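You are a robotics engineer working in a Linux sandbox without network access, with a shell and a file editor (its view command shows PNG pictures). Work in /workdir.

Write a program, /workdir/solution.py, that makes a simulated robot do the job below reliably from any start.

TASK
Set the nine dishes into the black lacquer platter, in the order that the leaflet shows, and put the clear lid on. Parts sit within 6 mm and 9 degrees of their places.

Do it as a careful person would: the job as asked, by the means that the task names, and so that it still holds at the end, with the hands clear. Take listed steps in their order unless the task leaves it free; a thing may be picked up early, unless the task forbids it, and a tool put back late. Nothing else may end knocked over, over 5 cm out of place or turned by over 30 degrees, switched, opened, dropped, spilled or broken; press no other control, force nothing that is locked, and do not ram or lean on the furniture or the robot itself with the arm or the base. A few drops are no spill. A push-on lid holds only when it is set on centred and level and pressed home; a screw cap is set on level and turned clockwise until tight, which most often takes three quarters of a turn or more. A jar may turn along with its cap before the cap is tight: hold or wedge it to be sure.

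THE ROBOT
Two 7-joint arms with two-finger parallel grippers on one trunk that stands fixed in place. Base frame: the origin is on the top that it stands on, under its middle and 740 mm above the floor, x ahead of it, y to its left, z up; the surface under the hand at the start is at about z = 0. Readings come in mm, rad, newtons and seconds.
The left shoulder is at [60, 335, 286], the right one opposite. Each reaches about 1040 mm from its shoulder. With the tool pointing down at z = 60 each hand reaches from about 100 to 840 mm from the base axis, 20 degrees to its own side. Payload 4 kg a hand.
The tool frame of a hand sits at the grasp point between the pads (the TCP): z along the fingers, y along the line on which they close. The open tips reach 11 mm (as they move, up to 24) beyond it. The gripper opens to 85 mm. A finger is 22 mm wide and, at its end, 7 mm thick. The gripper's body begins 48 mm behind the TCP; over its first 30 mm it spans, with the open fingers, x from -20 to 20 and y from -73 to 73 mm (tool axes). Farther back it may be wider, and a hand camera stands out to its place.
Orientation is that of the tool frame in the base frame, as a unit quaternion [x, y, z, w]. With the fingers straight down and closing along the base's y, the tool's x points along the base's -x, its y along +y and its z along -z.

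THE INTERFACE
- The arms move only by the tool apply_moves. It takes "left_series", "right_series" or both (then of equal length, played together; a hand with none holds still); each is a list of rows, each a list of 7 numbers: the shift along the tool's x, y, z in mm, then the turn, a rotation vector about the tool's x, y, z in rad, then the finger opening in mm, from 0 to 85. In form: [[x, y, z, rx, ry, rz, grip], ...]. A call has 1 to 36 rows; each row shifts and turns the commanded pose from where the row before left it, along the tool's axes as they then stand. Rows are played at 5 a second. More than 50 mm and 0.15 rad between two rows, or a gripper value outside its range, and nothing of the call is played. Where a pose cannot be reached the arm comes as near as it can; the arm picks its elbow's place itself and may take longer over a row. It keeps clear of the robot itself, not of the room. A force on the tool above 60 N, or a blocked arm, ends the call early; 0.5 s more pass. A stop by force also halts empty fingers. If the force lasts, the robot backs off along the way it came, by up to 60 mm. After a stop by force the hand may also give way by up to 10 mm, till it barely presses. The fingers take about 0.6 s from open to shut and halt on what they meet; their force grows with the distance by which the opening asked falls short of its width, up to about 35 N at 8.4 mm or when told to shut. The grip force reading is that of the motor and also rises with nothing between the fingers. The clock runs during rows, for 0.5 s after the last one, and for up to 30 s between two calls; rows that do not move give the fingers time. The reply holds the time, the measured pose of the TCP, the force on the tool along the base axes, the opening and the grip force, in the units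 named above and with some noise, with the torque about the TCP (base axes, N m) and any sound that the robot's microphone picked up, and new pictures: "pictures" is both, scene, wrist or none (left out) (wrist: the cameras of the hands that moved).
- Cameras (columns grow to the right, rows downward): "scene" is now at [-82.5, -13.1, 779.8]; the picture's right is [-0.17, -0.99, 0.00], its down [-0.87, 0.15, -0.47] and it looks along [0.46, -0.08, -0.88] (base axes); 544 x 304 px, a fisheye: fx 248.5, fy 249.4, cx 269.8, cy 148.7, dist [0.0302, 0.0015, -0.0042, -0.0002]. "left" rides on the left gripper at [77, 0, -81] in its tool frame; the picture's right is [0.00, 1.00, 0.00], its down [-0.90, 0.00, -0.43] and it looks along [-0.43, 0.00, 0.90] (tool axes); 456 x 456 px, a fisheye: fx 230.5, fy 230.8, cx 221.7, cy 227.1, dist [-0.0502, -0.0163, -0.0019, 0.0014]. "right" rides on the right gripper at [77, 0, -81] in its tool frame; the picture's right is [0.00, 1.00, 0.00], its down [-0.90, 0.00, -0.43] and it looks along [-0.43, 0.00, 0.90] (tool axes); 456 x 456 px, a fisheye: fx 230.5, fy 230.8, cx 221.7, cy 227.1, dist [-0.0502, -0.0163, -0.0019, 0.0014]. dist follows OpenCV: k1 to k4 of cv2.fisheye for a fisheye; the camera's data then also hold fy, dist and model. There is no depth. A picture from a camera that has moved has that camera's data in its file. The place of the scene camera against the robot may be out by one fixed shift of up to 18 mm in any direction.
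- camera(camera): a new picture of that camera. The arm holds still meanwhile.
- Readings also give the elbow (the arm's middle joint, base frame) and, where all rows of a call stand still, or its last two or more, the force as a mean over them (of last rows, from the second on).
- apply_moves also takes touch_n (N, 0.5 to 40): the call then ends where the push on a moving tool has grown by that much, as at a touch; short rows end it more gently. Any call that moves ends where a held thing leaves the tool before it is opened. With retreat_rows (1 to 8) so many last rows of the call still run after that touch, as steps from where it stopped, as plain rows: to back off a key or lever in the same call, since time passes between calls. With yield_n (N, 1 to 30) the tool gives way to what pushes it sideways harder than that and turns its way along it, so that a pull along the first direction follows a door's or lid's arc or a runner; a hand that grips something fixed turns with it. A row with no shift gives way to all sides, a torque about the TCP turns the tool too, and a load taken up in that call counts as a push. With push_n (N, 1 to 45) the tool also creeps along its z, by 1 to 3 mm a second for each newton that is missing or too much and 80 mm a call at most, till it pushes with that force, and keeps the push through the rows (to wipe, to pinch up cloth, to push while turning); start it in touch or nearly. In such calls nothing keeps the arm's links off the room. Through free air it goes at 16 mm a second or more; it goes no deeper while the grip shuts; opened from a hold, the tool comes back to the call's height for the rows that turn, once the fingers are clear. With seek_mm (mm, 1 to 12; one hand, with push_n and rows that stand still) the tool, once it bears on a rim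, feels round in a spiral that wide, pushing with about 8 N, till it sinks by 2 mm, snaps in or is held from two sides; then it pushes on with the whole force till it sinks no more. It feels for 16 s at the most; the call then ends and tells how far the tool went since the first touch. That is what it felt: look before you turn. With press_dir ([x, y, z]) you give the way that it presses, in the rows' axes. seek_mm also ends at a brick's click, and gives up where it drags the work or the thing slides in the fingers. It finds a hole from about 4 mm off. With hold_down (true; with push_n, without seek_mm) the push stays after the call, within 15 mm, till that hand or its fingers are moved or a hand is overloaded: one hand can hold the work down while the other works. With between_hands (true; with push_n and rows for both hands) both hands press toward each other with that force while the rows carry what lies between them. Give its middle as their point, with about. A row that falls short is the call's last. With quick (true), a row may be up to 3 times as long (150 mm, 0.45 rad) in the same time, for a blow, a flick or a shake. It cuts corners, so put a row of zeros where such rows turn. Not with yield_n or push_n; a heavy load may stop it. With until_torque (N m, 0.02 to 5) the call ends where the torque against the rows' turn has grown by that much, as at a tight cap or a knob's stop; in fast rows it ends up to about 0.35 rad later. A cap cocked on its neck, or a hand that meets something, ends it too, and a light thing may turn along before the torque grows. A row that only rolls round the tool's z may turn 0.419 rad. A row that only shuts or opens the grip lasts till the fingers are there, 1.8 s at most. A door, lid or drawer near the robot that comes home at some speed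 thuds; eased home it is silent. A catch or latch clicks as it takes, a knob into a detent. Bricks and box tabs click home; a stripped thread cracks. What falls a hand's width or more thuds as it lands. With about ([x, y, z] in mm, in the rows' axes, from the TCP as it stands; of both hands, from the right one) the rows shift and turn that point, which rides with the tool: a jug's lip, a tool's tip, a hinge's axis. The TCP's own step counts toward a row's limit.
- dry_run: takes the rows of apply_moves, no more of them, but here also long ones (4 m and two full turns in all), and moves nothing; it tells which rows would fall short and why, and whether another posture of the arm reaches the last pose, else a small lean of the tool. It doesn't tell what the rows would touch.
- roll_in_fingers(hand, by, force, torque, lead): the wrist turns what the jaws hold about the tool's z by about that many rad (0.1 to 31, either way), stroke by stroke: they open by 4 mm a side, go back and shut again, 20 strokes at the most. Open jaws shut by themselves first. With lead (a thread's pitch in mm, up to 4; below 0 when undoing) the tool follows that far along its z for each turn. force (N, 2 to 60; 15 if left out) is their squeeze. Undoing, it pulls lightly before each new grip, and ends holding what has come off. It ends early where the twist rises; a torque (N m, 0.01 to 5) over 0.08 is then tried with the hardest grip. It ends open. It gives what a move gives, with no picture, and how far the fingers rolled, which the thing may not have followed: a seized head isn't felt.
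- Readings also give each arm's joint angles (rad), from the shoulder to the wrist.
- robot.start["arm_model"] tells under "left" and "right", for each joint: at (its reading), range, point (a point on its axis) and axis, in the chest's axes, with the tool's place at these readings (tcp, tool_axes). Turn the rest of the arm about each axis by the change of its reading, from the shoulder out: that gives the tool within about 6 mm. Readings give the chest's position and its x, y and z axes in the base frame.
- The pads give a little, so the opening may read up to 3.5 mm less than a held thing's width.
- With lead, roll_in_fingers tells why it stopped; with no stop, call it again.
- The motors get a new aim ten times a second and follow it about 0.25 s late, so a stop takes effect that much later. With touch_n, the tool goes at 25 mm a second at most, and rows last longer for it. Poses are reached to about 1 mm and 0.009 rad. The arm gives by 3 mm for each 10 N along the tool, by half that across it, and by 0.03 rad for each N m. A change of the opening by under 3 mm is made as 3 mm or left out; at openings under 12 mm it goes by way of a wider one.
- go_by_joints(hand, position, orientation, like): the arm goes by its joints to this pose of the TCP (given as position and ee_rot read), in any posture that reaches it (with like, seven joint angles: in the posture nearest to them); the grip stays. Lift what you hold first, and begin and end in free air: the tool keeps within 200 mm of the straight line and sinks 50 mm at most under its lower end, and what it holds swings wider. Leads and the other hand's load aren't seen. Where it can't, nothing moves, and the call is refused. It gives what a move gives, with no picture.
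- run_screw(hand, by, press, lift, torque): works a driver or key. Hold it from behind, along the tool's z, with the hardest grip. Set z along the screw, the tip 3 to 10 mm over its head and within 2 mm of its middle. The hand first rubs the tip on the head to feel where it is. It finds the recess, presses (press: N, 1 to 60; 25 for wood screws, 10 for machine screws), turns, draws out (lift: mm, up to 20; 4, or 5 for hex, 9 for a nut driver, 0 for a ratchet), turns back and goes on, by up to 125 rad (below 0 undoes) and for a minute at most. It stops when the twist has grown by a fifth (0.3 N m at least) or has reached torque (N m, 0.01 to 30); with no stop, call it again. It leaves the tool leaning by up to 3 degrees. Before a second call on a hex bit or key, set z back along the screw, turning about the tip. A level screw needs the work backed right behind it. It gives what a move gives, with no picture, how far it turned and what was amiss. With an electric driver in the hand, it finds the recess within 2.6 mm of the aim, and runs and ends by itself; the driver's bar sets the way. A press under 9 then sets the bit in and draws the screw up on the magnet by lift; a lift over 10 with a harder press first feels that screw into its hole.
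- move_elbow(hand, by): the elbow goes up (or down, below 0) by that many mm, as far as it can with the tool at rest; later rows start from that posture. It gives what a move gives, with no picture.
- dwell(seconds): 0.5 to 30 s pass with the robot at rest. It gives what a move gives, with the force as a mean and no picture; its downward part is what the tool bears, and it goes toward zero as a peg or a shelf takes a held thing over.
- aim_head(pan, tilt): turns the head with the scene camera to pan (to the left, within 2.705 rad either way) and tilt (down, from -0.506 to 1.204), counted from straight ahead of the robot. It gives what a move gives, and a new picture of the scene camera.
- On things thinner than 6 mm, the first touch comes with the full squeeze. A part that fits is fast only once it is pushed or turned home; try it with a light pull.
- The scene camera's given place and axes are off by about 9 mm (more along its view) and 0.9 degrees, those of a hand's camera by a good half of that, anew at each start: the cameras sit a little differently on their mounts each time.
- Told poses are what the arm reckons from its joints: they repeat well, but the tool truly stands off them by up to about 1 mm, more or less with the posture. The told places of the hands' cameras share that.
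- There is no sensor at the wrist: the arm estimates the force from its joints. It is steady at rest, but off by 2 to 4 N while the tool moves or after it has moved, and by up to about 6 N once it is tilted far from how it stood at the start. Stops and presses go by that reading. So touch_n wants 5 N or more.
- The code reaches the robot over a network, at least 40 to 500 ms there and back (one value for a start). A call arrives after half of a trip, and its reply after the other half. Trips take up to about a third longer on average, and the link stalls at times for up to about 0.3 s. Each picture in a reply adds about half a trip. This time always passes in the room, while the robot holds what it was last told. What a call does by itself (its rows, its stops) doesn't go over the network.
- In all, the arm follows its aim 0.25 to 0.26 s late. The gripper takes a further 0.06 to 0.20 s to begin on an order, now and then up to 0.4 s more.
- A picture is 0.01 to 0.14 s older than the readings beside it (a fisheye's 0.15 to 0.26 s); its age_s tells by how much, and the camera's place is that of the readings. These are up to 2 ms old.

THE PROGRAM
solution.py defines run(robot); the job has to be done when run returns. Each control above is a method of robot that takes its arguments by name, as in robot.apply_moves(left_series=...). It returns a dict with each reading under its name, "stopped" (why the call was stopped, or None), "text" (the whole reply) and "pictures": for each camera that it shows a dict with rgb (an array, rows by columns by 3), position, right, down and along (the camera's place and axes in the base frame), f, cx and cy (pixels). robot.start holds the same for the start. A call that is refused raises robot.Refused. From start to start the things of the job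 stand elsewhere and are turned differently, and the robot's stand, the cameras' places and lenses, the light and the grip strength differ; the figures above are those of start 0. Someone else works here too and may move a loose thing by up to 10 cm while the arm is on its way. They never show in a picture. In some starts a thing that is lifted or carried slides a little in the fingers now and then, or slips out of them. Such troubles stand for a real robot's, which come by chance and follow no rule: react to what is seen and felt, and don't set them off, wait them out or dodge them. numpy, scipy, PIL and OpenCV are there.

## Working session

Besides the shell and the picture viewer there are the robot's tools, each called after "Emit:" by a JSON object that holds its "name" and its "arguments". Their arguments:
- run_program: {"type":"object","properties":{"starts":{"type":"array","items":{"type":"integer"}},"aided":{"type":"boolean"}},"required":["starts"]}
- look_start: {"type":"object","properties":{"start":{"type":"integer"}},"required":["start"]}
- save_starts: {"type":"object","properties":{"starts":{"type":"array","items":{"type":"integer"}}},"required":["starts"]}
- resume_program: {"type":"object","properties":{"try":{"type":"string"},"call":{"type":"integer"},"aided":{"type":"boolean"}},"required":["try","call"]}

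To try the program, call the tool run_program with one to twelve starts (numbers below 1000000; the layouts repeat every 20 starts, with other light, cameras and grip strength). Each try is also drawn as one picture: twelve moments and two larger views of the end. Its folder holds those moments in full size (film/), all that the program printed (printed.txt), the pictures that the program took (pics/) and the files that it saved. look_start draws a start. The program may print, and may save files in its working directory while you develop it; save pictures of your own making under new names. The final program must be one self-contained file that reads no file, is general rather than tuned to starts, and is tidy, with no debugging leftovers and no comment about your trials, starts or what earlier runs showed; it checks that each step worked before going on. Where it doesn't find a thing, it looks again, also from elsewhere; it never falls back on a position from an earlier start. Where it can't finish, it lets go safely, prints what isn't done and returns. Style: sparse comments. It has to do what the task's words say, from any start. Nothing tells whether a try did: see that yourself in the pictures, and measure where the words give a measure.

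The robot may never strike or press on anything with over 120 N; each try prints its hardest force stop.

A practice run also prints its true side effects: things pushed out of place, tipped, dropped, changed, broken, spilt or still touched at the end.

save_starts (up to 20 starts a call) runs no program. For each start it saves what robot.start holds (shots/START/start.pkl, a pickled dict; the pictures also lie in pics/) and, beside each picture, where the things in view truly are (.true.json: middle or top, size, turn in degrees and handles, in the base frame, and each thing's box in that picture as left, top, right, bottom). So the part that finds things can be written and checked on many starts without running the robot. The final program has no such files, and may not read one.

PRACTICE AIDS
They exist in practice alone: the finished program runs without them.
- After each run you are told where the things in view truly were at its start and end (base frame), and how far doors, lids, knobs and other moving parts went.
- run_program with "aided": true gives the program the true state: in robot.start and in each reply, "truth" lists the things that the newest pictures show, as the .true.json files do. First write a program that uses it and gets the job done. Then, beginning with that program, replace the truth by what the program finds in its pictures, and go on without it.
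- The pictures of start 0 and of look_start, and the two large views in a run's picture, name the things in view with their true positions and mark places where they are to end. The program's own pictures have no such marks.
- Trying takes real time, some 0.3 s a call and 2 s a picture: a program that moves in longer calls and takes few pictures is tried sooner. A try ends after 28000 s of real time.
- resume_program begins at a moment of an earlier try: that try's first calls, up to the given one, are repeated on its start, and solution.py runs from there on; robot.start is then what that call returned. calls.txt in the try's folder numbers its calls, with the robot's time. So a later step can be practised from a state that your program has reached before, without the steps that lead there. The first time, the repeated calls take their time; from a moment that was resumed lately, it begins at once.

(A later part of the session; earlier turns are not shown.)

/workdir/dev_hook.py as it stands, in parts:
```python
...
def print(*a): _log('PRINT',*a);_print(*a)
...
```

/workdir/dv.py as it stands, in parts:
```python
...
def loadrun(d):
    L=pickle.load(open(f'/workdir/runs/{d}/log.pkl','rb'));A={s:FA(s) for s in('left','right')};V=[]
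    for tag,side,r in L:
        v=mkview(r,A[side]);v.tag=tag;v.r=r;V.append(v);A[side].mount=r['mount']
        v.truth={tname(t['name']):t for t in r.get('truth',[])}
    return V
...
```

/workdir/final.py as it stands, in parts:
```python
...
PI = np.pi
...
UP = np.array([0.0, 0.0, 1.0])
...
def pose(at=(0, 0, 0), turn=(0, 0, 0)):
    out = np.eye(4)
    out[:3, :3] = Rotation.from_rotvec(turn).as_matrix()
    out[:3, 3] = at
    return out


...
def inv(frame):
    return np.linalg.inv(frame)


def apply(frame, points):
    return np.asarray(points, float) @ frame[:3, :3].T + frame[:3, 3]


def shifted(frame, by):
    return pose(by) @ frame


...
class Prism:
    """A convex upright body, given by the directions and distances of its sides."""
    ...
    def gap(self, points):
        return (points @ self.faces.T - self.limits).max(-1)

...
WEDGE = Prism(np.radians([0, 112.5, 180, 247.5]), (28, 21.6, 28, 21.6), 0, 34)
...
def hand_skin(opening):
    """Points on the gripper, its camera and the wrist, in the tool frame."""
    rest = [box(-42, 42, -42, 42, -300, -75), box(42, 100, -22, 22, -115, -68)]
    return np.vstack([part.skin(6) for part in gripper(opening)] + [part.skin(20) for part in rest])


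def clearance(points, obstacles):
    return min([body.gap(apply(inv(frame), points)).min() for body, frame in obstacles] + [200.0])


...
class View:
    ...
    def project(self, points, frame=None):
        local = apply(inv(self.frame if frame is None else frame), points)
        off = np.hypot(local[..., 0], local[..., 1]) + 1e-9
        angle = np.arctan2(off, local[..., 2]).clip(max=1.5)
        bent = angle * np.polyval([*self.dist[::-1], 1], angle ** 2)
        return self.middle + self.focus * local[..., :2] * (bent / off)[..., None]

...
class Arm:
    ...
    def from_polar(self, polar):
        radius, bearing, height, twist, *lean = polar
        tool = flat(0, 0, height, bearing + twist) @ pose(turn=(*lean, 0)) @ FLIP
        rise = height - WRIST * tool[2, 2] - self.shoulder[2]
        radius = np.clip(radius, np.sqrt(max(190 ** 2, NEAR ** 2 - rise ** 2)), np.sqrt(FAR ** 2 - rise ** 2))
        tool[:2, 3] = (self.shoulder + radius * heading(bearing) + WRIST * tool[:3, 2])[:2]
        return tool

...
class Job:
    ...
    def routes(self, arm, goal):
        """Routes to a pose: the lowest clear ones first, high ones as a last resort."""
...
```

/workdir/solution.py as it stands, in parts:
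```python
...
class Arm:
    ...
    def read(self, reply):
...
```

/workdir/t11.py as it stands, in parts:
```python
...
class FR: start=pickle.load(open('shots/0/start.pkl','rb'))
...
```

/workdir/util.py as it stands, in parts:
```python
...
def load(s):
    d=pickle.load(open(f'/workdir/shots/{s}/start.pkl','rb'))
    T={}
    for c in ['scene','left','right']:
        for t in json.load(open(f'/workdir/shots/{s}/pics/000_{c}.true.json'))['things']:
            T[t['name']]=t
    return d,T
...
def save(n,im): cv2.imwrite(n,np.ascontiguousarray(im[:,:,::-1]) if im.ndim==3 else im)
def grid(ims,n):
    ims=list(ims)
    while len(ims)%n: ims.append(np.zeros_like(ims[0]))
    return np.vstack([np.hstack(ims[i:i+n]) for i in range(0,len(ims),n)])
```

Emit:
{"name": "run_program", "arguments": {"starts": [100,101,102,103,104,105,106,107,108,109], "aided": false}}

```text
start 100: the program ran to its end; ended at 784 s after 388 calls; force stops 0; side effects: none; picture: runs/023_start100/film.png
truly, at the start (base frame, mm): lacquer platter middle [317.0, -90.0, 12.0], turned 2.0 degrees; carrot dish middle [394.0, 279.0, 25.0], turned 161.0 degrees; cucumber dish middle [278.0, -472.0, 25.0], turned -174.0 degrees; egg white dish middle [56.0, 219.0, 17.0], turned -86.0 degrees; beef dish middle [505.0, 243.0, 25.0], turned 60.0 degrees; pickled radish dish middle [238.0, -276.0, 25.0], turned -89.0 degrees; egg yolk dish middle [146.0, 156.0, 17.0], turned 18.0 degrees; mushroom dish middle [324.0, 401.0, 23.0], turned -174.0 degrees; red cabbage dish middle [451.0, 376.0, 25.0], turned 176.0 degrees; pancake dish middle [239.0, -369.0, 32.0], turned -89.0 degrees; platter lid middle [462.0, -432.0, 41.0], turned -172.0 degrees; first platter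 board middle [360.0, 255.0, 4.0], turned -90.0 degrees; platter leaflet middle [635.0, -40.0, 133.0], turned -90.0 degrees; second platter board middle [347.0, -368.0, 4.0], turned -89.0 degrees
truly, at the end (base frame, mm): lacquer platter middle [319.0, -91.0, 12.0], turned 2.0 degrees; carrot dish middle [377.0, -88.0, 25.0], turned -87.0 degrees; cucumber dish middle [363.0, -130.0, 25.0], turned -133.0 degrees; egg white dish middle [321.0, -149.0, 25.0], turned -177.0 degrees; beef dish middle [279.0, -134.0, 25.0], turned 137.0 degrees; pickled radish dish middle [260.0, -92.0, 25.0], turned 93.0 degrees; egg yolk dish middle [276.0, -50.0, 25.0], turned 48.0 degrees; mushroom dish middle [316.0, -32.0, 25.0], turned 2.0 degrees; red cabbage dish middle [359.0, -48.0, 25.0], turned -43.0 degrees; pancake dish middle [319.0, -91.0, 32.0], turned -42.0 degrees; platter lid middle [319.0, -90.0, 52.0], turned -88.0 degrees; second platter board middle [347.0, -368.0, 4.0], turned -89.0 degrees
The platter is filled and its lid is on.

start 101: the program ran to its end; ended at 820 s after 423 calls; force stops 0; side effects: none; picture: runs/023_start101/film.png
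truly, at the start (base frame, mm): lacquer platter middle [278.0, 56.0, 12.0], turned 89.0 degrees; carrot dish middle [222.0, 204.0, 22.0], turned -13.0 degrees; cucumber dish middle [255.0, -308.0, 25.0], turned -93.0 degrees; egg white dish middle [202.0, 430.0, 23.0], turned 26.0 degrees; beef dish middle [469.0, 254.0, 25.0], turned -174.0 degrees; pickled radish dish middle [265.0, -122.0, 25.0], turned -93.0 degrees; egg yolk dish middle [282.0, 332.0, 25.0], turned -45.0 degrees; mushroom dish middle [490.0, 468.0, 25.0], turned 105.0 degrees; red cabbage dish middle [358.0, 481.0, 25.0], turned -113.0 degrees; pancake dish middle [108.0, -156.0, 24.0], turned -128.0 degrees; platter lid middle [411.0, -223.0, 43.0], turned -93.0 degrees; platter leaflet middle [635.0, 60.0, 133.0], turned -90.0 degrees; first platter board middle [360.0, 355.0, 4.0], turned -90.0 degrees; second platter board middle [368.0, -221.0, 4.0], turned -93.0 degrees
truly, at the end (base frame, mm): lacquer platter middle [279.0, 57.0, 12.0], turned 89.0 degrees; carrot dish middle [338.0, 55.0, 25.0], turned -91.0 degrees; cucumber dish middle [321.0, 15.0, 25.0], turned -136.0 degrees; egg white dish middle [279.0, -1.0, 25.0], turned 180.0 degrees; beef dish middle [238.0, 15.0, 25.0], turned 134.0 degrees; pickled radish dish middle [221.0, 58.0, 25.0], turned 90.0 degrees; egg yolk dish middle [239.0, 99.0, 25.0], turned 45.0 degrees; mushroom dish middle [281.0, 116.0, 25.0], turned -1.0 degrees; red cabbage dish middle [322.0, 97.0, 25.0], turned -46.0 degrees; pancake dish middle [280.0, 57.0, 32.0], turned -91.0 degrees; platter lid middle [280.0, 56.0, 52.0], turned -91.0 degrees; first platter board middle [360.0, 355.0, 4.0], turned -90.0 degrees
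Trying again: the cucumber has moved
The platter is filled and its lid is on.

start 102: the program ran to its end; ended at 755 s after 384 calls; force stops 0; side effects: none; picture: runs/023_start102/film.png
truly, at the start (base frame, mm): lacquer platter middle [262.0, -46.0, 12.0], turned -21.0 degrees; carrot dish middle [335.0, 266.0, 25.0], turned -69.0 degrees; cucumber dish middle [250.0, -443.0, 25.0], turned -106.0 degrees; egg white dish middle [209.0, 317.0, 25.0], turned 9.0 degrees; beef dish middle [446.0, 173.0, 25.0], turned 179.0 degrees; pickled radish dish middle [181.0, -218.0, 17.0], turned 1.0 degrees; egg yolk dish middle [238.0, 147.0, 25.0], turned 32.0 degrees; mushroom dish middle [458.0, 266.0, 25.0], turned -98.0 degrees; red cabbage dish middle [334.0, 392.0, 25.0], turned 35.0 degrees; pancake dish middle [242.0, -344.0, 32.0], turned -92.0 degrees; platter lid middle [408.0, -339.0, 43.0], turned 84.0 degrees; second platter board middle [350.0, -347.0, 4.0], turned -92.0 degrees; platter leaflet middle [633.0, -10.0, 133.0], turned -90.0 degrees; first platter board middle [344.0, 268.0, 4.0], turned -83.0 degrees
truly, at the end (base frame, mm): lacquer platter middle [262.0, -47.0, 12.0], turned -21.0 degrees; carrot dish middle [317.0, -68.0, 25.0], turned -111.0 degrees; cucumber dish middle [286.0, -101.0, 25.0], turned -156.0 degrees; egg white dish middle [240.0, -101.0, 25.0], turned 159.0 degrees; beef dish middle [208.0, -70.0, 25.0], turned 114.0 degrees; pickled radish dish middle [207.0, -25.0, 25.0], turned 69.0 degrees; egg yolk dish middle [239.0, 8.0, 25.0], turned 24.0 degrees; mushroom dish middle [284.0, 8.0, 25.0], turned -21.0 degrees; red cabbage dish middle [317.0, -24.0, 25.0], turned -66.0 degrees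; pancake dish middle [262.0, -49.0, 32.0], turned -111.0 degrees; platter lid middle [263.0, -46.0, 52.0], turned 159.0 degrees; second platter board middle [350.0, -347.0, 4.0], turned -92.0 degrees
The platter is filled and its lid is on.

start 103: the program ran to its end; ended at 861 s after 413 calls; force stops 0; side effects: none; picture: runs/023_start103/film.png
truly, at the start (base frame, mm): lacquer platter middle [307.0, 49.0, 12.0], turned 79.0 degrees; carrot dish middle [352.0, 253.0, 25.0], turned -146.0 degrees; cucumber dish middle [233.0, -351.0, 25.0], turned -93.0 degrees; egg white dish middle [229.0, 502.0, 23.0], turned -74.0 degrees; beef dish middle [444.0, 294.0, 25.0], turned -89.0 degrees; pickled radish dish middle [256.0, -139.0, 25.0], turned -16.0 degrees; egg yolk dish middle [180.0, 330.0, 21.0], turned -81.0 degrees; mushroom dish middle [458.0, 390.0, 25.0], turned -69.0 degrees; red cabbage dish middle [368.0, 443.0, 25.0], turned -69.0 degrees; pancake dish middle [238.0, -258.0, 32.0], turned -93.0 degrees; platter lid middle [410.0, -275.0, 43.0], turned 178.0 degrees; platter leaflet middle [618.0, 59.0, 133.0], turned -88.0 degrees; second platter board middle [345.0, -263.0, 4.0], turned -93.0 degrees; first platter board middle [348.0, 352.0, 4.0], turned -89.0 degrees
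truly, at the end (base frame, mm): lacquer platter middle [308.0, 48.0, 12.0], turned 79.0 degrees; carrot dish middle [365.0, 36.0, 25.0], turned -101.0 degrees; cucumber dish middle [341.0, 0.0, 25.0], turned -146.0 degrees; egg white dish middle [297.0, -10.0, 25.0], turned 169.0 degrees; beef dish middle [259.0, 15.0, 25.0], turned 124.0 degrees; pickled radish dish middle [250.0, 59.0, 25.0], turned 79.0 degrees; egg yolk dish middle [275.0, 97.0, 25.0], turned 34.0 degrees; mushroom dish middle [319.0, 106.0, 25.0], turned -11.0 degrees; red cabbage dish middle [356.0, 81.0, 25.0], turned -56.0 degrees; pancake dish middle [308.0, 48.0, 32.0], turned -101.0 degrees; platter lid middle [308.0, 47.0, 52.0], turned 169.0 degrees; first platter board middle [348.0, 352.0, 4.0], turned -89.0 degrees
Trying again: the egg yolk slipped out
The platter is filled and its lid is on.

start 104: the program ran to its end; ended at 875 s after 448 calls; force stops 0; side effects: none; picture: runs/023_start104/film.png
truly, at the start (base frame, mm): lacquer platter middle [274.0, 45.0, 12.0], turned 174.0 degrees; carrot dish middle [331.0, 226.0, 25.0], turned -93.0 degrees; cucumber dish middle [195.0, -390.0, 23.0], turned -169.0 degrees; egg white dish middle [213.0, 374.0, 25.0], turned 144.0 degrees; beef dish middle [457.0, 235.0, 25.0], turned -18.0 degrees; pickled radish dish middle [261.0, -172.0, 25.0], turned 165.0 degrees; egg yolk dish middle [221.0, 241.0, 25.0], turned -15.0 degrees; mushroom dish middle [461.0, 445.0, 25.0], turned -143.0 degrees; red cabbage dish middle [352.0, 362.0, 25.0], turned 130.0 degrees; pancake dish middle [239.0, -248.0, 32.0], turned -98.0 degrees; platter lid middle [436.0, -360.0, 41.0], turned -129.0 degrees; second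 platter board middle [346.0, -264.0, 4.0], turned -98.0 degrees; platter leaflet middle [635.0, 88.0, 133.0], turned -90.0 degrees; first platter board middle [352.0, 338.0, 4.0], turned -89.0 degrees
truly, at the end (base frame, mm): lacquer platter middle [275.0, 45.0, 12.0], turned 174.0 degrees; carrot dish middle [333.0, 38.0, 25.0], turned -95.0 degrees; cucumber dish middle [313.0, 0.0, 25.0], turned -140.0 degrees; egg white dish middle [269.0, -14.0, 25.0], turned 174.0 degrees; beef dish middle [230.0, 7.0, 25.0], turned 129.0 degrees; pickled radish dish middle [216.0, 49.0, 25.0], turned 84.0 degrees; egg yolk dish middle [237.0, 90.0, 25.0], turned 39.0 degrees; mushroom dish middle [280.0, 103.0, 25.0], turned -6.0 degrees; red cabbage dish middle [321.0, 81.0, 25.0], turned -51.0 degrees; pancake dish middle [276.0, 44.0, 32.0], turned -51.0 degrees; platter lid middle [275.0, 45.0, 52.0], turned -96.0 degrees; first platter board middle [352.0, 338.0, 4.0], turned -89.0 degrees
Trying again: the cucumber slipped out
Trying again: the beef has moved
Trying again: the pickled radish slipped out
Trying again: the red cabbage slipped out
The platter is filled and its lid is on.

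start 105: the program ran to its end; ended at 909 s after 388 calls; force stops 0; side effects: none; picture: runs/023_start105/film.png
truly, at the start (base frame, mm): lacquer platter middle [328.0, -119.0, 12.0], turned -93.0 degrees; carrot dish middle [333.0, 112.0, 25.0], turned -112.0 degrees; cucumber dish middle [241.0, -539.0, 25.0], turned -27.0 degrees; egg white dish middle [159.0, 189.0, 17.0], turned 143.0 degrees; beef dish middle [482.0, 119.0, 25.0], turned -171.0 degrees; pickled radish dish middle [233.0, -323.0, 25.0], turned -112.0 degrees; egg yolk dish middle [116.0, 34.0, 17.0], turned -135.0 degrees; mushroom dish middle [461.0, 239.0, 25.0], turned -75.0 degrees; red cabbage dish middle [334.0, 304.0, 23.0], turned 115.0 degrees; pancake dish middle [263.0, -455.0, 32.0], turned -93.0 degrees; platter lid middle [465.0, -549.0, 41.0], turned 8.0 degrees; platter leaflet middle [636.0, -135.0, 133.0], turned -91.0 degrees; first platter board middle [370.0, 159.0, 4.0], turned -89.0 degrees; second platter board middle [371.0, -460.0, 4.0], turned -93.0 degrees
truly, at the end (base frame, mm): lacquer platter middle [329.0, -120.0, 12.0], turned -93.0 degrees; carrot dish middle [387.0, -123.0, 25.0], turned -93.0 degrees; cucumber dish middle [369.0, -163.0, 25.0], turned -138.0 degrees; egg white dish middle [326.0, -178.0, 25.0], turned 177.0 degrees; beef dish middle [285.0, -159.0, 25.0], turned 132.0 degrees; pickled radish dish middle [270.0, -117.0, 25.0], turned 87.0 degrees; egg yolk dish middle [289.0, -76.0, 25.0], turned 42.0 degrees; mushroom dish middle [333.0, -61.0, 25.0], turned -3.0 degrees; red cabbage dish middle [373.0, -81.0, 25.0], turned -48.0 degrees; pancake dish middle [329.0, -119.0, 32.0], turned -3.0 degrees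; platter lid middle [329.0, -119.0, 52.0], turned 86.0 degrees; second platter board middle [371.0, -460.0, 4.0], turned -93.0 degrees
Trying again: the mushroom slipped out
The platter is filled and its lid is on.

start 106: the program ran to its end; ended at 867 s after 377 calls; force stops 0; side effects: none; picture: runs/023_start106/film.png
truly, at the start (base frame, mm): lacquer platter middle [330.0, -242.0, 12.0], turned -88.0 degrees; carrot dish middle [392.0, -71.0, 25.0], turned 178.0 degrees; cucumber dish middle [238.0, -655.0, 25.0], turned 176.0 degrees; egg white dish middle [266.0, -57.0, 25.0], turned -90.0 degrees; beef dish middle [469.0, 20.0, 25.0], turned 47.0 degrees; pickled radish dish middle [257.0, -466.0, 25.0], turned -10.0 degrees; egg yolk dish middle [124.0, -13.0, 17.0], turned -19.0 degrees; mushroom dish middle [410.0, 201.0, 22.0], turned -120.0 degrees; red cabbage dish middle [371.0, 72.0, 25.0], turned -59.0 degrees; pancake dish middle [144.0, -454.0, 24.0], turned 133.0 degrees; platter lid middle [422.0, -502.0, 43.0], turned -90.0 degrees; second platter board middle [360.0, -535.0, 4.0], turned -90.0 degrees; platter leaflet middle [635.0, -240.0, 133.0], turned -90.0 degrees; first platter board middle [360.0, 55.0, 4.0], turned -90.0 degrees
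truly, at the end (base frame, mm): lacquer platter middle [330.0, -242.0, 12.0], turned -88.0 degrees; carrot dish middle [389.0, -241.0, 25.0], turned -88.0 degrees; cucumber dish middle [373.0, -282.0, 25.0], turned -133.0 degrees; egg white dish middle [332.0, -301.0, 25.0], turned -178.0 degrees; beef dish middle [291.0, -286.0, 25.0], turned 137.0 degrees; pickled radish dish middle [273.0, -244.0, 25.0], turned 92.0 degrees; egg yolk dish middle [287.0, -202.0, 25.0], turned 47.0 degrees; mushroom dish middle [329.0, -184.0, 25.0], turned 2.0 degrees; red cabbage dish middle [371.0, -200.0, 25.0], turned -43.0 degrees; pancake dish middle [331.0, -242.0, 32.0], turned -178.0 degrees; platter lid middle [331.0, -242.0, 52.0], turned -43.0 degrees; second platter board middle [360.0, -535.0, 4.0], turned -90.0 degrees
The platter is filled and its lid is on.

start 107: the program ran to its end; ended at 770 s after 387 calls; force stops 0; side effects: none; picture: runs/023_start107/film.png
truly, at the start (base frame, mm): lacquer platter middle [282.0, -51.0, 12.0], turned -176.0 degrees; carrot dish middle [362.0, 213.0, 25.0], turned -87.0 degrees; cucumber dish middle [232.0, -421.0, 25.0], turned -101.0 degrees; egg white dish middle [114.0, 232.0, 17.0], turned 0.0 degrees; beef dish middle [459.0, 167.0, 25.0], turned 41.0 degrees; pickled radish dish middle [230.0, -215.0, 24.0], turned 68.0 degrees; egg yolk dish middle [195.0, 334.0, 21.0], turned -14.0 degrees; mushroom dish middle [439.0, 357.0, 25.0], turned -54.0 degrees; red cabbage dish middle [355.0, 333.0, 25.0], turned -87.0 degrees; pancake dish middle [250.0, -330.0, 32.0], turned -101.0 degrees; platter lid middle [398.0, -360.0, 43.0], turned -101.0 degrees; first platter board middle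 [359.0, 273.0, 4.0], turned -87.0 degrees; second platter board middle [356.0, -351.0, 4.0], turned -101.0 degrees; platter leaflet middle [635.0, -40.0, 133.0], turned -90.0 degrees
truly, at the end (base frame, mm): lacquer platter middle [283.0, -52.0, 12.0], turned -176.0 degrees; carrot dish middle [342.0, -48.0, 25.0], turned -86.0 degrees; cucumber dish middle [329.0, -90.0, 25.0], turned -131.0 degrees; egg white dish middle [288.0, -110.0, 25.0], turned -176.0 degrees; beef dish middle [245.0, -96.0, 25.0], turned 139.0 degrees; pickled radish dish middle [225.0, -56.0, 25.0], turned 94.0 degrees; egg yolk dish middle [242.0, -13.0, 25.0], turned 48.0 degrees; mushroom dish middle [281.0, 7.0, 25.0], turned 4.0 degrees; red cabbage dish middle [323.0, -8.0, 25.0], turned -41.0 degrees; pancake dish middle [284.0, -53.0, 32.0], turned -132.0 degrees; platter lid middle [283.0, -51.0, 52.0], turned -41.0 degrees; second platter board middle [356.0, -351.0, 4.0], turned -101.0 degrees
The platter is filled and its lid is on.

start 108: the program ran to its end; ended at 920 s after 517 calls; force stops 0; side effects: none; picture: runs/023_start108/film.png
truly, at the start (base frame, mm): lacquer platter middle [293.0, 26.0, 12.0], turned -15.0 degrees; carrot dish middle [343.0, 266.0, 25.0], turned -174.0 degrees; cucumber dish middle [236.0, -438.0, 17.0], turned -114.0 degrees; egg white dish middle [188.0, 419.0, 17.0], turned 10.0 degrees; beef dish middle [510.0, 277.0, 23.0], turned 103.0 degrees; pickled radish dish middle [148.0, -178.0, 17.0], turned 1.0 degrees; egg yolk dish middle [124.0, 224.0, 17.0], turned 29.0 degrees; mushroom dish middle [472.0, 383.0, 25.0], turned 172.0 degrees; red cabbage dish middle [356.0, 360.0, 25.0], turned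 -91.0 degrees; pancake dish middle [255.0, -289.0, 32.0], turned 76.0 degrees; platter lid middle [418.0, -282.0, 43.0], turned -91.0 degrees; second platter board middle [375.0, -281.0, 4.0], turned -91.0 degrees; first platter board middle [355.0, 300.0, 4.0], turned -91.0 degrees; platter leaflet middle [635.0, 10.0, 133.0], turned -90.0 degrees
truly, at the end (base frame, mm): lacquer platter middle [294.0, 26.0, 12.0], turned -15.0 degrees; carrot dish middle [351.0, 10.0, 25.0], turned -105.0 degrees; cucumber dish middle [323.0, -26.0, 25.0], turned -150.0 degrees; egg white dish middle [279.0, -31.0, 25.0], turned 165.0 degrees; beef dish middle [244.0, -4.0, 25.0], turned 120.0 degrees; pickled radish dish middle [237.0, 41.0, 25.0], turned 75.0 degrees; egg yolk dish middle [265.0, 77.0, 25.0], turned 30.0 degrees; mushroom dish middle [309.0, 83.0, 25.0], turned -15.0 degrees; red cabbage dish middle [345.0, 55.0, 25.0], turned -60.0 degrees; pancake dish middle [294.0, 25.0, 32.0], turned 29.0 degrees; platter lid middle [295.0, 27.0, 52.0], turned -60.0 degrees
Trying again: the egg yolk slipped out
Trying again: the pancake slipped out
Trying again: the lid does not go in
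The platter is filled and its lid is on.

start 109: the program ran to its end; ended at 773 s after 387 calls; force stops 0; side effects: none; picture: runs/023_start109/film.png
truly, at the start (base frame, mm): lacquer platter middle [261.0, 74.0, 12.0], turned 81.0 degrees; carrot dish middle [347.0, 386.0, 25.0], turned 179.0 degrees; cucumber dish middle [225.0, -394.0, 21.0], turned -40.0 degrees; egg white dish middle [265.0, 475.0, 25.0], turned -164.0 degrees; beef dish middle [464.0, 249.0, 25.0], turned 119.0 degrees; pickled radish dish middle [246.0, -125.0, 25.0], turned -149.0 degrees; egg yolk dish middle [284.0, 279.0, 25.0], turned -73.0 degrees; mushroom dish middle [505.0, 495.0, 25.0], turned -146.0 degrees; red cabbage dish middle [451.0, 379.0, 25.0], turned -92.0 degrees; pancake dish middle [112.0, -130.0, 24.0], turned -72.0 degrees; platter lid middle [436.0, -320.0, 41.0], turned -14.0 degrees; first platter board middle [357.0, 363.0, 4.0], turned -90.0 degrees; second platter board middle [358.0, -232.0, 4.0], turned -90.0 degrees; platter leaflet middle [628.0, 79.0, 133.0], turned -89.0 degrees
truly, at the end (base frame, mm): lacquer platter middle [262.0, 72.0, 12.0], turned 82.0 degrees; carrot dish middle [320.0, 64.0, 25.0], turned -98.0 degrees; cucumber dish middle [298.0, 27.0, 25.0], turned -143.0 degrees; egg white dish middle [254.0, 14.0, 25.0], turned 171.0 degrees; beef dish middle [215.0, 37.0, 25.0], turned 127.0 degrees; pickled radish dish middle [203.0, 81.0, 25.0], turned 82.0 degrees; egg yolk dish middle [227.0, 120.0, 25.0], turned 37.0 degrees; mushroom dish middle [270.0, 131.0, 25.0], turned -8.0 degrees; red cabbage dish middle [309.0, 108.0, 25.0], turned -53.0 degrees; pancake dish middle [262.0, 73.0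, 32.0], turned -54.0 degrees; platter lid middle [262.0, 73.0, 52.0], turned 36.0 degrees; first platter board middle [357.0, 363.0, 4.0], turned -90.0 degrees
Trying again: the lid slipped out
The platter is filled and its lid is on.
```

```bash
cd /workdir && ls runs/023_start108 runs/023_start108/film; cat > score.py <<'E'
import numpy as np,sys
def score(txt):
    for line in txt.strip().split('\n'):
        s,*v=line.split();v=np.array(v,float).reshape(11,4);p=v[0];a0=(p[3]+22.5)%45-22.5;D=[];A=[];Z=[]
        for k,t in enumerate(v[1:]):
            a=a0-45*k;r=58.5*(k<8);D.append(np.hypot(*(t[:2]-p[:2]-r*np.array([np.cos(np.radians(a)),np.sin(np.radians(a))]))))
            A.append(abs((t[3]+90-a+180)%360-180) if k<8 else abs((t[3]-p[3]+22.5)%45-22.5));Z.append(abs(t[2]-(25 if k<8 else 32 if k==8 else 52)))
        print(s,'worst mm',round(max(D),1),'deg',max(A),'height',max(Z))
score(sys.stdin.read())
E
python score.py <<'E'
100 319 -91 12 2 377 -88 25 -87 363 -130 25 -133 321 -149 25 -177 279 -134 25 137 260 -92 25 93 276 -50 25 48 316 -32 25 2 359 -48 25 -43 319 -91 32 -42 319 -90 52 -88
101 279 57 12 89 338 55 25 -91 321 15 25 -136 279 -1 25 180 238 15 25 134 221 58 25 90 239 99 25 45 281 116 25 -1 322 97 25 -46 280 57 32 -91 280 56 52 -91
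102 262 -47 12 -21 317 -68 25 -111 286 -101 25 -156 240 -101 25 159 208 -70 25 114 207 -25 25 69 239 8 25 24 284 8 25 -21 317 -24 25 -66 262 -49 32 -111 263 -46 52 159
103 308 48 12 79 365 36 25 -101 341 0 25 -146 297 -10 25 169 259 15 25 124 250 59 25 79 275 97 25 34 319 106 25 -11 356 81 25 -56 308 48 32 -101 308 47 52 169
104 275 45 12 174 333 38 25 -95 313 0 25 -140 269 -14 25 174 230 7 25 129 216 49 25 84 237 90 25 39 280 103 25 -6 321 81 25 -51 276 44 32 -51 275 45 52 -96
105 329 -120 12 -93 387 -123 25 -93 369 -163 25 -138 326 -178 25 177 285 -159 25 132 270 -117 25 87 289 -76 25 42 333 -61 25 -3 373 -81 25 -48 329 -119 32 -3 329 -119 52 86
106 330 -242 12 -88 389 -241 25 -88 373 -282 25 -133 332 -301 25 -178 291 -286 25 137 273 -244 25 92 287 -202 25 47 329 -184 25 2 371 -200 25 -43 331 -242 32 -178 331 -242 52 -43
107 283 -52 12 -176 342 -48 25 -86 329 -90 25 -131 288 -110 25 -176 245 -96 25 139 225 -56 25 94 242 -13 25 48 281 7 25 4 323 -8 25 -41 284 -53 32 -132 283 -51 52 -41
108 294 26 12 -15 351 10 25 -105 323 -26 25 -150 279 -31 25 165 244 -4 25 120 237 41 25 75 265 77 25 30 309 83 25 -15 345 55 25 -60 294 25 32 29 295 27 52 -60
109 262 72 12 82 320 64 25 -98 298 27 25 -143 254 14 25 171 215 37 25 127 203 81 25 82 227 120 25 37 270 131 25 -8 309 108 25 -53 262 73 32 -54 262 73 52 36
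E
cp solution.py solution_v1.py; tail -n 95 runs/023_start108/calls.txt | cut -c1-120 | awk '{printf "%s ", $0; if (NR%3==0) print ""}'; ls runs/023_start108/pics | tail -24 | tr '\n' ' '
```

```text
runs/023_start108:
calls.txt
film
film.png
pics
printed.txt
solution.py

runs/023_start108/film:
00_0s.png
01_34s.png
02_79s.png
03_111s.png
04_145s.png
05_201s.png
06_288s.png
07_360s.png
08_452s.png
09_570s.png
10_805s.png
11_920s.png
100 worst mm 1.5 deg 1.0 height 0.0
101 worst mm 1.7 deg 1.0 height 0.0
102 worst mm 2.0 deg 0.0 height 0.0
103 worst mm 1.0 deg 0.0 height 0.0
104 worst mm 2.3 deg 1.0 height 0.0
105 worst mm 1.1 deg 1.0 height 0.0
106 worst mm 1.5 deg 0.0 height 0.0
107 worst mm 3.2 deg 1.0 height 0.0
108 worst mm 1.4 deg 1.0 height 0.0
109 worst mm 1.9 deg 1.0 height 0.0
423 751.6 s apply_moves 424 751.8 s camera 425 752.9 s dry_run 
426 755.2 s apply_moves 427 755.4 s camera 428 756.0 s dry_run 
429 763.9 s apply_moves 430 765.8 s apply_moves 431 766.0 s dry_run 
432 772.0 s apply_moves 433 772.2 s camera 434 774.0 s dry_run 
435 779.6 s apply_moves 436 779.8 s camera 437 780.5 s dry_run 
438 784.8 s apply_moves 439 784.9 s camera 440 788.2 s dry_run 
441 788.4 s dry_run 442 796.4 s apply_moves 443 800.3 s apply_moves 
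444 800.5 s camera 445 803.3 s apply_moves 446 805.0 s apply_moves 
447 806.0 s apply_moves 448 806.2 s dry_run 449 811.1 s apply_moves 
450 811.3 s camera 451 811.7 s dry_run 452 812.5 s apply_moves 
453 815.6 s apply_moves 454 817.3 s apply_moves 455 818.2 s apply_moves 
456 819.3 s apply_moves 457 820.9 s apply_moves 458 821.8 s apply_moves 
459 822.9 s apply_moves 460 824.3 s apply_moves 461 825.2 s apply_moves 
462 826.3 s apply_moves 463 827.8 s apply_moves 464 828.6 s apply_moves 
465 829.7 s apply_moves 466 831.2 s apply_moves 467 832.1 s apply_moves 
468 833.1 s apply_moves 469 834.6 s apply_moves 470 835.5 s apply_moves 
471 836.5 s apply_moves 472 838.0 s apply_moves 473 839.4 s apply_moves 
474 840.3 s apply_moves 475 841.3 s apply_moves 476 842.8 s apply_moves 
477 843.6 s apply_moves 478 844.7 s apply_moves 479 846.2 s apply_moves 
480 847.1 s apply_moves 481 847.9 s dry_run 482 852.6 s apply_moves 
483 852.8 s camera 484 856.1 s apply_moves 485 858.5 s apply_moves 
486 860.2 s apply_moves 487 861.5 s apply_moves 488 861.7 s dry_run 
489 864.2 s apply_moves 490 864.4 s camera 491 866.2 s dry_run 
492 872.7 s apply_moves 493 872.8 s camera 494 876.3 s dry_run 
495 876.5 s dry_run 496 881.6 s apply_moves 497 881.7 s camera 
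498 884.5 s apply_moves 499 886.2 s apply_moves 500 887.3 s apply_moves 
501 887.5 s dry_run 502 892.2 s apply_moves 503 892.4 s camera 
504 892.8 s dry_run 505 893.7 s apply_moves 506 897.5 s apply_moves 
507 899.2 s apply_moves 508 901.5 s apply_moves 509 903.8 s apply_moves 
510 906.5 s apply_moves 511 907.9 s apply_moves 512 908.1 s dry_run 
513 910.1 s apply_moves 514 910.3 s camera 515 910.7 s dry_run 
516 918.6 s apply_moves 517 920.1 s apply_moves 471_left.json 471_left.png 478_right.json 478_right.png 481_right.json 481_right.png 484_right.json 484_right.png 489_right.json 489_right.png 496_right.json 496_right.png 530_right.json 530_right.png 537_right.json 537_right.png 540_right.json 540_right.png 544_right.json 544_right.png 550_right.json 550_right.png 562_right.json 562_right.png 
```

View /workdir/runs/023_start108/film.png

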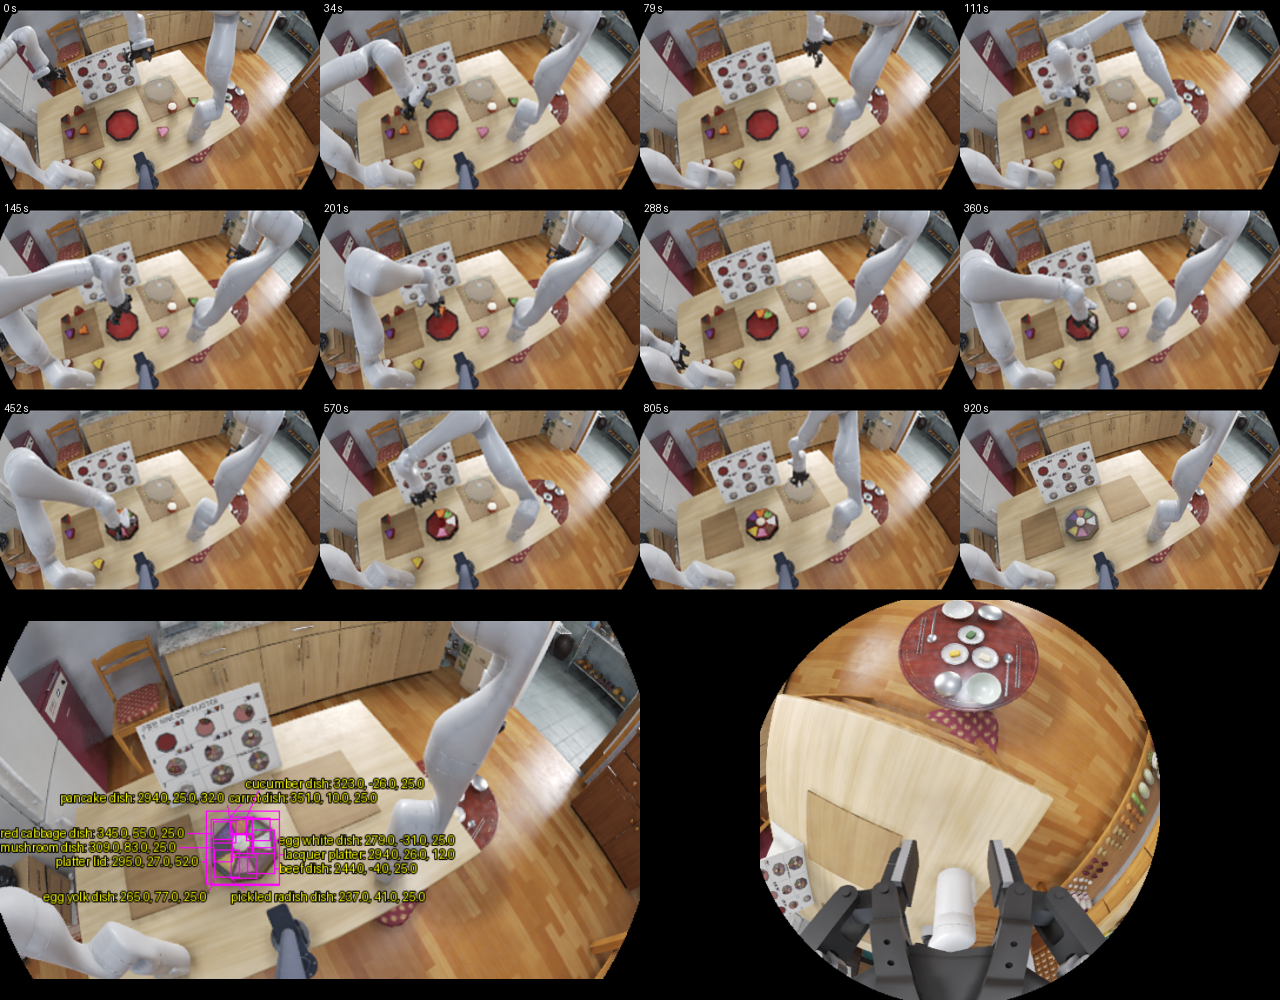

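```bash
cd /workdir && cat > solution.py <<'E'
def run(robot):
    r=robot.camera(camera='right')
    print(robot.start['right_position'],robot.start['right_ee_rot'],robot.start['right_contact_force'])
    for t in r['truth']:
        if 'board' not in t['name']: print({k:v for k,v in t.items() if k in('name','centre','yaw','tilt')})
E
```

```text
(no output)
```

Emit:
{"name": "resume_program", "arguments": {"try": "023_start108", "call": 454, "aided": true}}

```text
start 108: the program ran to its end; ended at 818 s after 1 calls; force stops 0; side effects: gj lid is still touched; picture: runs/024_start108/film.png
truly, at the start (base frame, mm): lacquer platter middle [293.0, 26.0, 12.0], turned -15.0 degrees; carrot dish middle [343.0, 266.0, 25.0], turned -174.0 degrees; cucumber dish middle [236.0, -438.0, 17.0], turned -114.0 degrees; egg white dish middle [188.0, 419.0, 17.0], turned 10.0 degrees; beef dish middle [510.0, 277.0, 23.0], turned 103.0 degrees; pickled radish dish middle [148.0, -178.0, 17.0], turned 1.0 degrees; egg yolk dish middle [124.0, 224.0, 17.0], turned 29.0 degrees; mushroom dish middle [472.0, 383.0, 25.0], turned 172.0 degrees; red cabbage dish middle [356.0, 360.0, 25.0], turned -91.0 degrees; pancake dish middle [255.0, -289.0, 32.0], turned 76.0 degrees; platter lid middle [418.0, -282.0, 43.0], turned -91.0 degrees; second platter board middle [375.0, -281.0, 4.0], turned -91.0 degrees; first platter board middle [355.0, 300.0, 4.0], turned -91.0 degrees; platter leaflet middle [635.0, 10.0, 133.0], turned -90.0 degrees
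truly, at the end (base frame, mm): lacquer platter middle [294.0, 26.0, 12.0], turned -15.0 degrees; carrot dish middle [351.0, 10.0, 25.0], turned -105.0 degrees; cucumber dish middle [323.0, -26.0, 25.0], turned -150.0 degrees; egg white dish middle [279.0, -31.0, 25.0], turned 165.0 degrees; beef dish middle [244.0, -4.0, 25.0], turned 120.0 degrees; pickled radish dish middle [237.0, 40.0, 25.0], turned 75.0 degrees; egg yolk dish middle [265.0, 77.0, 25.0], turned 30.0 degrees; mushroom dish middle [309.0, 83.0, 25.0], turned -15.0 degrees; red cabbage dish middle [345.0, 55.0, 25.0], turned -60.0 degrees; pancake dish middle [294.0, 25.0, 32.0], turned 29.0 degrees; platter lid middle [294.0, 27.0, 57.0], turned -18.0 degrees; first platter board middle [355.0, 300.0, 4.0], turned -91.0 degrees; second platter board middle [375.0, -281.0, 4.0], turned -91.0 degrees; platter leaflet middle [639.0, 9.0, 133.0], turned -91.0 degrees
[294.2, 26.4, 99.5] [0.777, 0.63, 0.0, 0.001] [-0.6, -0.9, 2.5]
{'name': 'lacquer platter', 'centre': [294.0, 26.0, 12.0], 'yaw': -15.0, 'tilt': 0}
{'name': 'carrot dish', 'centre': [351.0, 10.0, 25.0], 'yaw': -105.0, 'tilt': 0}
{'name': 'cucumber dish', 'centre': [323.0, -26.0, 25.0], 'yaw': -150.0, 'tilt': 0}
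{'name': 'egg white dish', 'centre': [279.0, -31.0, 25.0], 'yaw': 165.0, 'tilt': 0}
{'name': 'beef dish', 'centre': [244.0, -4.0, 25.0], 'yaw': 120.0, 'tilt': 0}
{'name': 'pickled radish dish', 'centre': [237.0, 40.0, 25.0], 'yaw': 75.0, 'tilt': 0}
{'name': 'egg yolk dish', 'centre': [265.0, 77.0, 25.0], 'yaw': 30.0, 'tilt': 0}
{'name': 'mushroom dish', 'centre': [309.0, 83.0, 25.0], 'yaw': -15.0, 'tilt': 0}
{'name': 'red cabbage dish', 'centre': [345.0, 55.0, 25.0], 'yaw': -60.0, 'tilt': 0}
{'name': 'pancake dish', 'centre': [294.0, 25.0, 32.0], 'yaw': 29.0, 'tilt': 0}
{'name': 'platter lid', 'centre': [294.0, 27.0, 57.0], 'yaw': -18.0, 'tilt': 0}
{'name': 'platter leaflet', 'centre': [639.0, 9.0, 133.0], 'yaw': -91.0, 'tilt': 0}
```

```bash
cd /workdir && cp solution_v1.py solution.py && cat > t21.py <<'E'
import pickle,glob,numpy as np,sys
for d in sorted(sum([glob.glob(f'runs/{p}*/log.pkl') for p in sys.argv[1:]],[])):
    L=pickle.load(open(d,'rb'));last={};out=[]
    for i,(tag,side,r) in enumerate(L):
        for t in r.get('truth',[]) or []:
            n=t['name']
            if 'leaflet' in n or 'board' in n:
                c=np.r_[t['centre'],t['yaw']]
                if n in last and abs(c-last[n][0]).max()>1.1: out.append(f"{n.split()[0 if 'board' in n else 1]} {c-last[n][0]} pics {last[n][1]}..{i} {[L[k][0]+' '+L[k][1][0] for k in range(last[n][1],i+1)][-4:]}")
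                last[n]=(c,i)
    print(d[5:-8],*out)
E
python t21.py 014 016 019 020 021
```

```text
014_start1
014_start11
014_start12
014_start13
014_start2
014_start6
014_start7 leaflet [ 1. -2.  0.  0.] pics 22..26 ['locate cucumber r', 'locate cucumber r', 'pick cucumber l', 'hover cucumber l']
014_start9
016_start14
016_start15
016_start16
016_start18
016_start19
016_start20
016_start23
016_start28
016_start30
016_start37
016_start4
016_start5
019_start21
019_start22
019_start24
019_start25
020_start11
020_start21
020_start24
020_start45
021_start11
021_start26
021_start27
021_start29
021_start45
```

```bash
cd /workdir && python - <<'E'
import cv2,glob,numpy as np
F=sorted(glob.glob('runs/023_start108/film/*.png'));I=[cv2.imread(f,0) for f in F];print(I[0].shape)
k=I[0].shape[1]/640
x0,x1,y0,y1=[int(v*k) for v in (150,250,75,160)]
m=np.zeros_like(I[0]);m[y0:y1,x0:x1]=255
p=cv2.goodFeaturesToTrack(I[-1],60,0.02,3,mask=m)
for f,im in zip(F,I):
    q,st,er=cv2.calcOpticalFlowPyrLK(I[-1],im,p,None,winSize=(11,11),maxLevel=1);g=(er[:,0]<10)&(st[:,0]>0)
    print(f[-12:],g.sum(),np.median((q-p)[g,0],0).round(2) if g.any() else '')
E
grep -v -E "fit " runs/014_start7/debug.txt | grep -A22 "pic 22 " | cut -c1-210; grep take_overview runs/014_start7/debug.txt | tail -1; python - <<'E'
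import pickle
L=pickle.load(open('/workdir/runs/014_start7/log.pkl','rb'))
for i in range(18,28): print(i,L[i][0],L[i][1],L[i][2][L[i][1]+'_position'],[(t['centre'],t['yaw'],t['tilt'],t.get('size')) for t in L[i][2]['truth'] if 'leaflet' in t['name']])
E
```

```text
(400, 640)
lm/00_0s.png 43 [-0.1  0.8]
m/01_34s.png 18 [0.11 0.87]
m/02_79s.png 34 [-0.    0.94]
/03_111s.png 16 [-0.17  1.15]
/04_145s.png 6 [-0.15  0.59]
/05_201s.png 16 [-0.03  0.78]
/06_288s.png 36 [ 0.07 -0.02]
/07_360s.png 23 [0.08 0.06]
/08_452s.png 35 [ 0.1  -0.01]
/09_570s.png 4 [-0.13 -0.06]
/10_805s.png 36 [ 0.06 -0.01]
/11_920s.png 60 [0. 0.]
 234.9    pic 22 # 97 left confirm carrot [0.709, 0.471, -0.253, 1.815, 0.15, 0.866, 0.304]
 234.9 confirm carrot True off [-1.2 -1.7  0.5] yaw -0.3 tilt 0.9 ERR [-1.3 -0.8  1. ] 0.4 tilt 0 (0.1s)
 251.3    pic 23 # 103 right locate cucumber [-1.288, 0.122, -1.119, 2.433, 0.176, 0.665, -2.065]
 257.2    pic 24 # 106 right locate cucumber [-1.422, 0.377, -1.126, 2.473, 0.632, 0.595, -1.497]
 257.2 locate cucumber [ 232.6 -420.5    8.5] yaw -11.2 tilt 0.0 ERR [0.6 0.5 0.5] -0.2 tilt 0 (1.7s)
 263.0 choose cucumber left direct=True w56 cost 10.0 lean 0.25 take [701.53, -1.3, 49.04, -0.47, 0.0, -0.25] leave [483.62, -0.85, 49.06, -1.44, -0.0, -0.25] (0.1s)
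 278.0    pic 25 # 113 left pick cucumber [1.25, 1.203, -0.204, 0.562, 0.089, 1.159, 0.436]
 281.3    # 114 left 8 {'touch_n': 9} [231.4, -419.8, 47.9] F [-0.6, -0.4, -1.1] w 66.8 0.0  
 284.5 pick cucumber w 56.0 [ 230.4 -421.6    8.3] yaw -11.6 tilt 0.0 ERR [ -1.6   0.4 -13.7] -0.6 tilt 0 (0.5s)
 288.9    pic 26 # 119 left hover cucumber [0.553, 0.737, -0.478, 1.66, 0.098, 0.764, 1.311]
 288.9   hold change [ 0.2 -0.2 -0. ] [1.1 1.6 0.5]  ERR [-0.7 -0.5 -0.1] 0.2 tilt 0
 288.9 hover platter [281.4 -52.6   0. ] yaw 3.8 tilt 0.0 ERR [-1.6 -0.6  0. ] -0.2 tilt 0 (0.1s)
 293.5    # 122 left 8 {'touch_n': 9} [328.3, -93.3, 67.5] F [0.6, 1.0, -1.1] w 56.0 36.8  
 295.0    # 123 left 3 {'touch_n': 9} [325.0, -88.9, 67.6] F [0.4, 0.2, -1.6] w 56.0 36.7  
 297.5    # 124 left 8 {'touch_n': 9} [325.3, -89.1, 51.5] F [0.1, 0.7, -1.1] w 56.0 36.4  
 299.0    # 125 left 3 {'touch_n': 9} [326.4, -89.6, 51.5] F [-1.7, 2.2, -1.3] w 56.0 36.4  
 301.4    # 126 left 8 {'touch_n': 6} [326.9, -90.1, 48.9] F [-0.8, 0.9, -0.8] w 56.0 36.8 stopped in row 7 (left hand): TOUCH 
 301.4   let go at [ 0.6 -0.  -0.1] yaw 0.1 tilt 0.2
 307.7    pic 27 # 131 left confirm cucumber [0.635, 0.653, -0.456, 1.532, 0.316, 1.026, 1.438]
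 307.7 confirm cucumber True off [ 0.5 -0.8 -0.2] yaw -0.2 tilt 0.0 ERR [-1.  -0.6  0.3] 0.4 tilt 0 (0.1s)
 313.2    pic 28 # 134 left locate egg white [-0.049, 0.028, -0.719, 2.475, 0.024, 0.649, 2.374]
 320.1    pic 29 # 137 left locate egg white [0.679, 0.241, -0.506, 2.494, 0.264, 0.449, 0.475]
 320.1 locate egg white [113.2 232.2   0.3] yaw 89.5 tilt 0.0 ERR [-0.8  0.2  0.3] -0.5 tilt 0 (1.7s)
  94.5 take_overview [276.7 -48.7   0. ] yaw 4.2 tilt 0.0[array([540.7, -38.7])] (2.1s)
18 locate carrot left [341.5, 160.1, 146.9] [([635.0, -40.0, 133.0], -90.0, 0, [420.0, 193.0, 265.0])]
19 locate carrot left [368.8, 212.5, 110.7] [([635.0, -40.0, 133.0], -90.0, 0, [420.0, 193.0, 265.0])]
20 pick carrot left [360.7, 210.1, 85.4] [([635.0, -40.0, 133.0], -90.0, 0, [420.0, 193.0, 265.0])]
21 hover carrot left [343.1, -51.7, 95.2] [([635.0, -40.0, 133.0], -90.0, 0, [420.0, 193.0, 265.0])]
22 confirm carrot left [327.9, -1.7, 151.0] [([635.0, -40.0, 133.0], -90.0, 0, [420.0, 193.0, 265.0])]
23 locate cucumber right [257.9, -375.0, 147.5] []
24 locate cucumber right [247.3, -434.0, 111.5] []
25 pick cucumber left [233.4, -419.2, 82.9] []
26 hover cucumber left [328.5, -93.7, 94.5] [([636.0, -42.0, 133.0], -90.0, 0, [420.0, 193.0, 265.0])]
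27 confirm cucumber left [366.3, -68.5, 151.9] [([636.0, -42.0, 133.0], -90.0, 0, [420.0, 193.0, 265.0])]
```

```bash
cd /workdir && sed -n 1,14p t11.py; cat > t22.py <<'E'
from t11 import *
V=loadrun('014_start7');j=Job(FR);j.things=dict(V[25].r['things']);a=j.arms[0]
ramp=Prism(np.radians([0,148,270]),(200,0,0),-220,220);j.leaflet=[(ramp,pose((534.7,-38.7,0),(PI/2,0,0)))]
def show(tag,goal):
    skin=hand_skin(a.grip)
    if j.carried: skin=np.vstack([skin,apply(j.held,WEDGE.skin(5))])
    for r in j.routes(a,goal):
        c=[clearance(apply(t,skin),j.leaflet) for t in r];k=np.argmin(c);P=apply(r[k],skin);q=ramp.gap(apply(inv(j.leaflet[0][1]),P)).argmin()
        print(tag,len(r),'zmax',round(max(t[2,3] for t in r)),'xmax',round(max(t[0,3] for t in r)),'clear',round(min(c),1),'at',k,r[k][:3,3],'pt',P[q],'tool',skin[q])
a.aim=a.now=a.from_polar([330,1.15,300,0,0,0]);a.joints=[0]*7;a.grip=66.;show('to',V[25].tool)
a.aim=shifted(V[25].tool,-22*UP);a.joints=V[25].r['left_joint angles'];a.grip=46.;j.carried='cucumber';j.held=V[26].r['held'];show('from',V[26].tool)
# true leaflet plane from a view
v=V[26];im=cv2.resize(v.rgb.clip(0,255).astype(np.uint8),None,fx=2,fy=2)
ims=[]
for v in (V[0],V[3],V[4],V[7]):
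    im=cv2.resize(v.rgb.clip(0,255).astype(np.uint8),None,fx=2,fy=2)
    for y in (-250,170):
        for t in np.linspace(0,1,20):
            for dx,col in ((166,(0,255,0)),(193,(0,0,255))):
                u=v.project(np.array([538.5+dx*t,y,265*t]))*2;cv2.circle(im,tuple(int(x) for x in u),1,col,-1)
    ims.append(im)
save('v/x.png',grid(ims,2))
E
python t22.py; sed -n 104,119p runs/014_start7/calls.txt | tr '\n' ';'
```

```text
# offline check of the overview stage
from dv import *
import glob
for f in ('c_arm','d_job'): exec(compile(open(f'/workdir/src/{f}.py').read(),f,'exec'))
class FR: start=pickle.load(open('shots/0/start.pkl','rb'))
def runs(pat): return [d.split('/')[1] for p in pat for d in sorted(glob.glob(f'runs/{p}*/log.pkl'))]
def setup(d):
    V=loadrun(d);T={}
    for v in V[:18]: T={**v.truth,**T}
    return V,T
if __name__=='__main__':
  for d in runs(sys.argv[1:]):
    V,T=setup(d);j=Job(FR);j.overview=[v for v in V[:8] if v.tag.startswith('take_o')];j.things['platter']=tframe(T['platter']);t=time.time()
    S=[(*s,i) for i,v in enumerate(j.overview) for s in find_dishes(v)]
to 44 zmax 300 xmax 621 clear 11.0 at 26 [617.58 103.85 225.71] pt [653.04 127.75 210.13] tool [ 11.  -40.5  17.6]
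to 38 zmax 300 xmax 640 clear 8.1 at 22 [635.11  94.33 248.12] pt [670.46 118.38 232.53] tool [ 11.  -40.5  17.6]
to 44 zmax 300 xmax 601 clear 60.5 at 25 [599.99 147.34 288.1 ] pt [633.62 173.69 272.43] tool [ 11.  -40.5  17.6]
to 38 zmax 300 xmax 627 clear 39.4 at 21 [625.46 139.45 288.24] pt [658.52 166.49 272.55] tool [ 11.  -40.5  17.6]
from 12 zmax 132 xmax 329 clear 166.9 at 11 [328.5 -93.7  94.5] pt [371.48 -86.91  53.76] tool [-42.51 -28.    31.01]
from 14 zmax 132 xmax 354 clear 166.9 at 13 [328.5 -93.7  94.5] pt [371.48 -86.91  53.76] tool [-42.51 -28.    31.01]
from 12 zmax 280 xmax 329 clear 166.9 at 11 [328.5 -93.7  94.5] pt [371.48 -86.91  53.76] tool [-42.51 -28.    31.01]
from 12 zmax 280 xmax 341 clear 166.9 at 11 [328.5 -93.7  94.5] pt [371.48 -86.91  53.76] tool [-42.51 -28.    31.01]
104 253.3 s dry_run;105 257.2 s apply_moves;106 257.6 s camera;107 258.9 s dry_run;108 263.0 s apply_moves;109 263.4 s dry_run;110 264.0 s dry_run;111 272.3 s apply_moves;112 278.0 s apply_moves;113 278.4 s camera;114 281.3 s apply_moves;115 283.2 s apply_moves;116 284.5 s apply_moves;117 284.9 s dry_run;118 288.9 s apply_moves;119 289.2 s camera;
```

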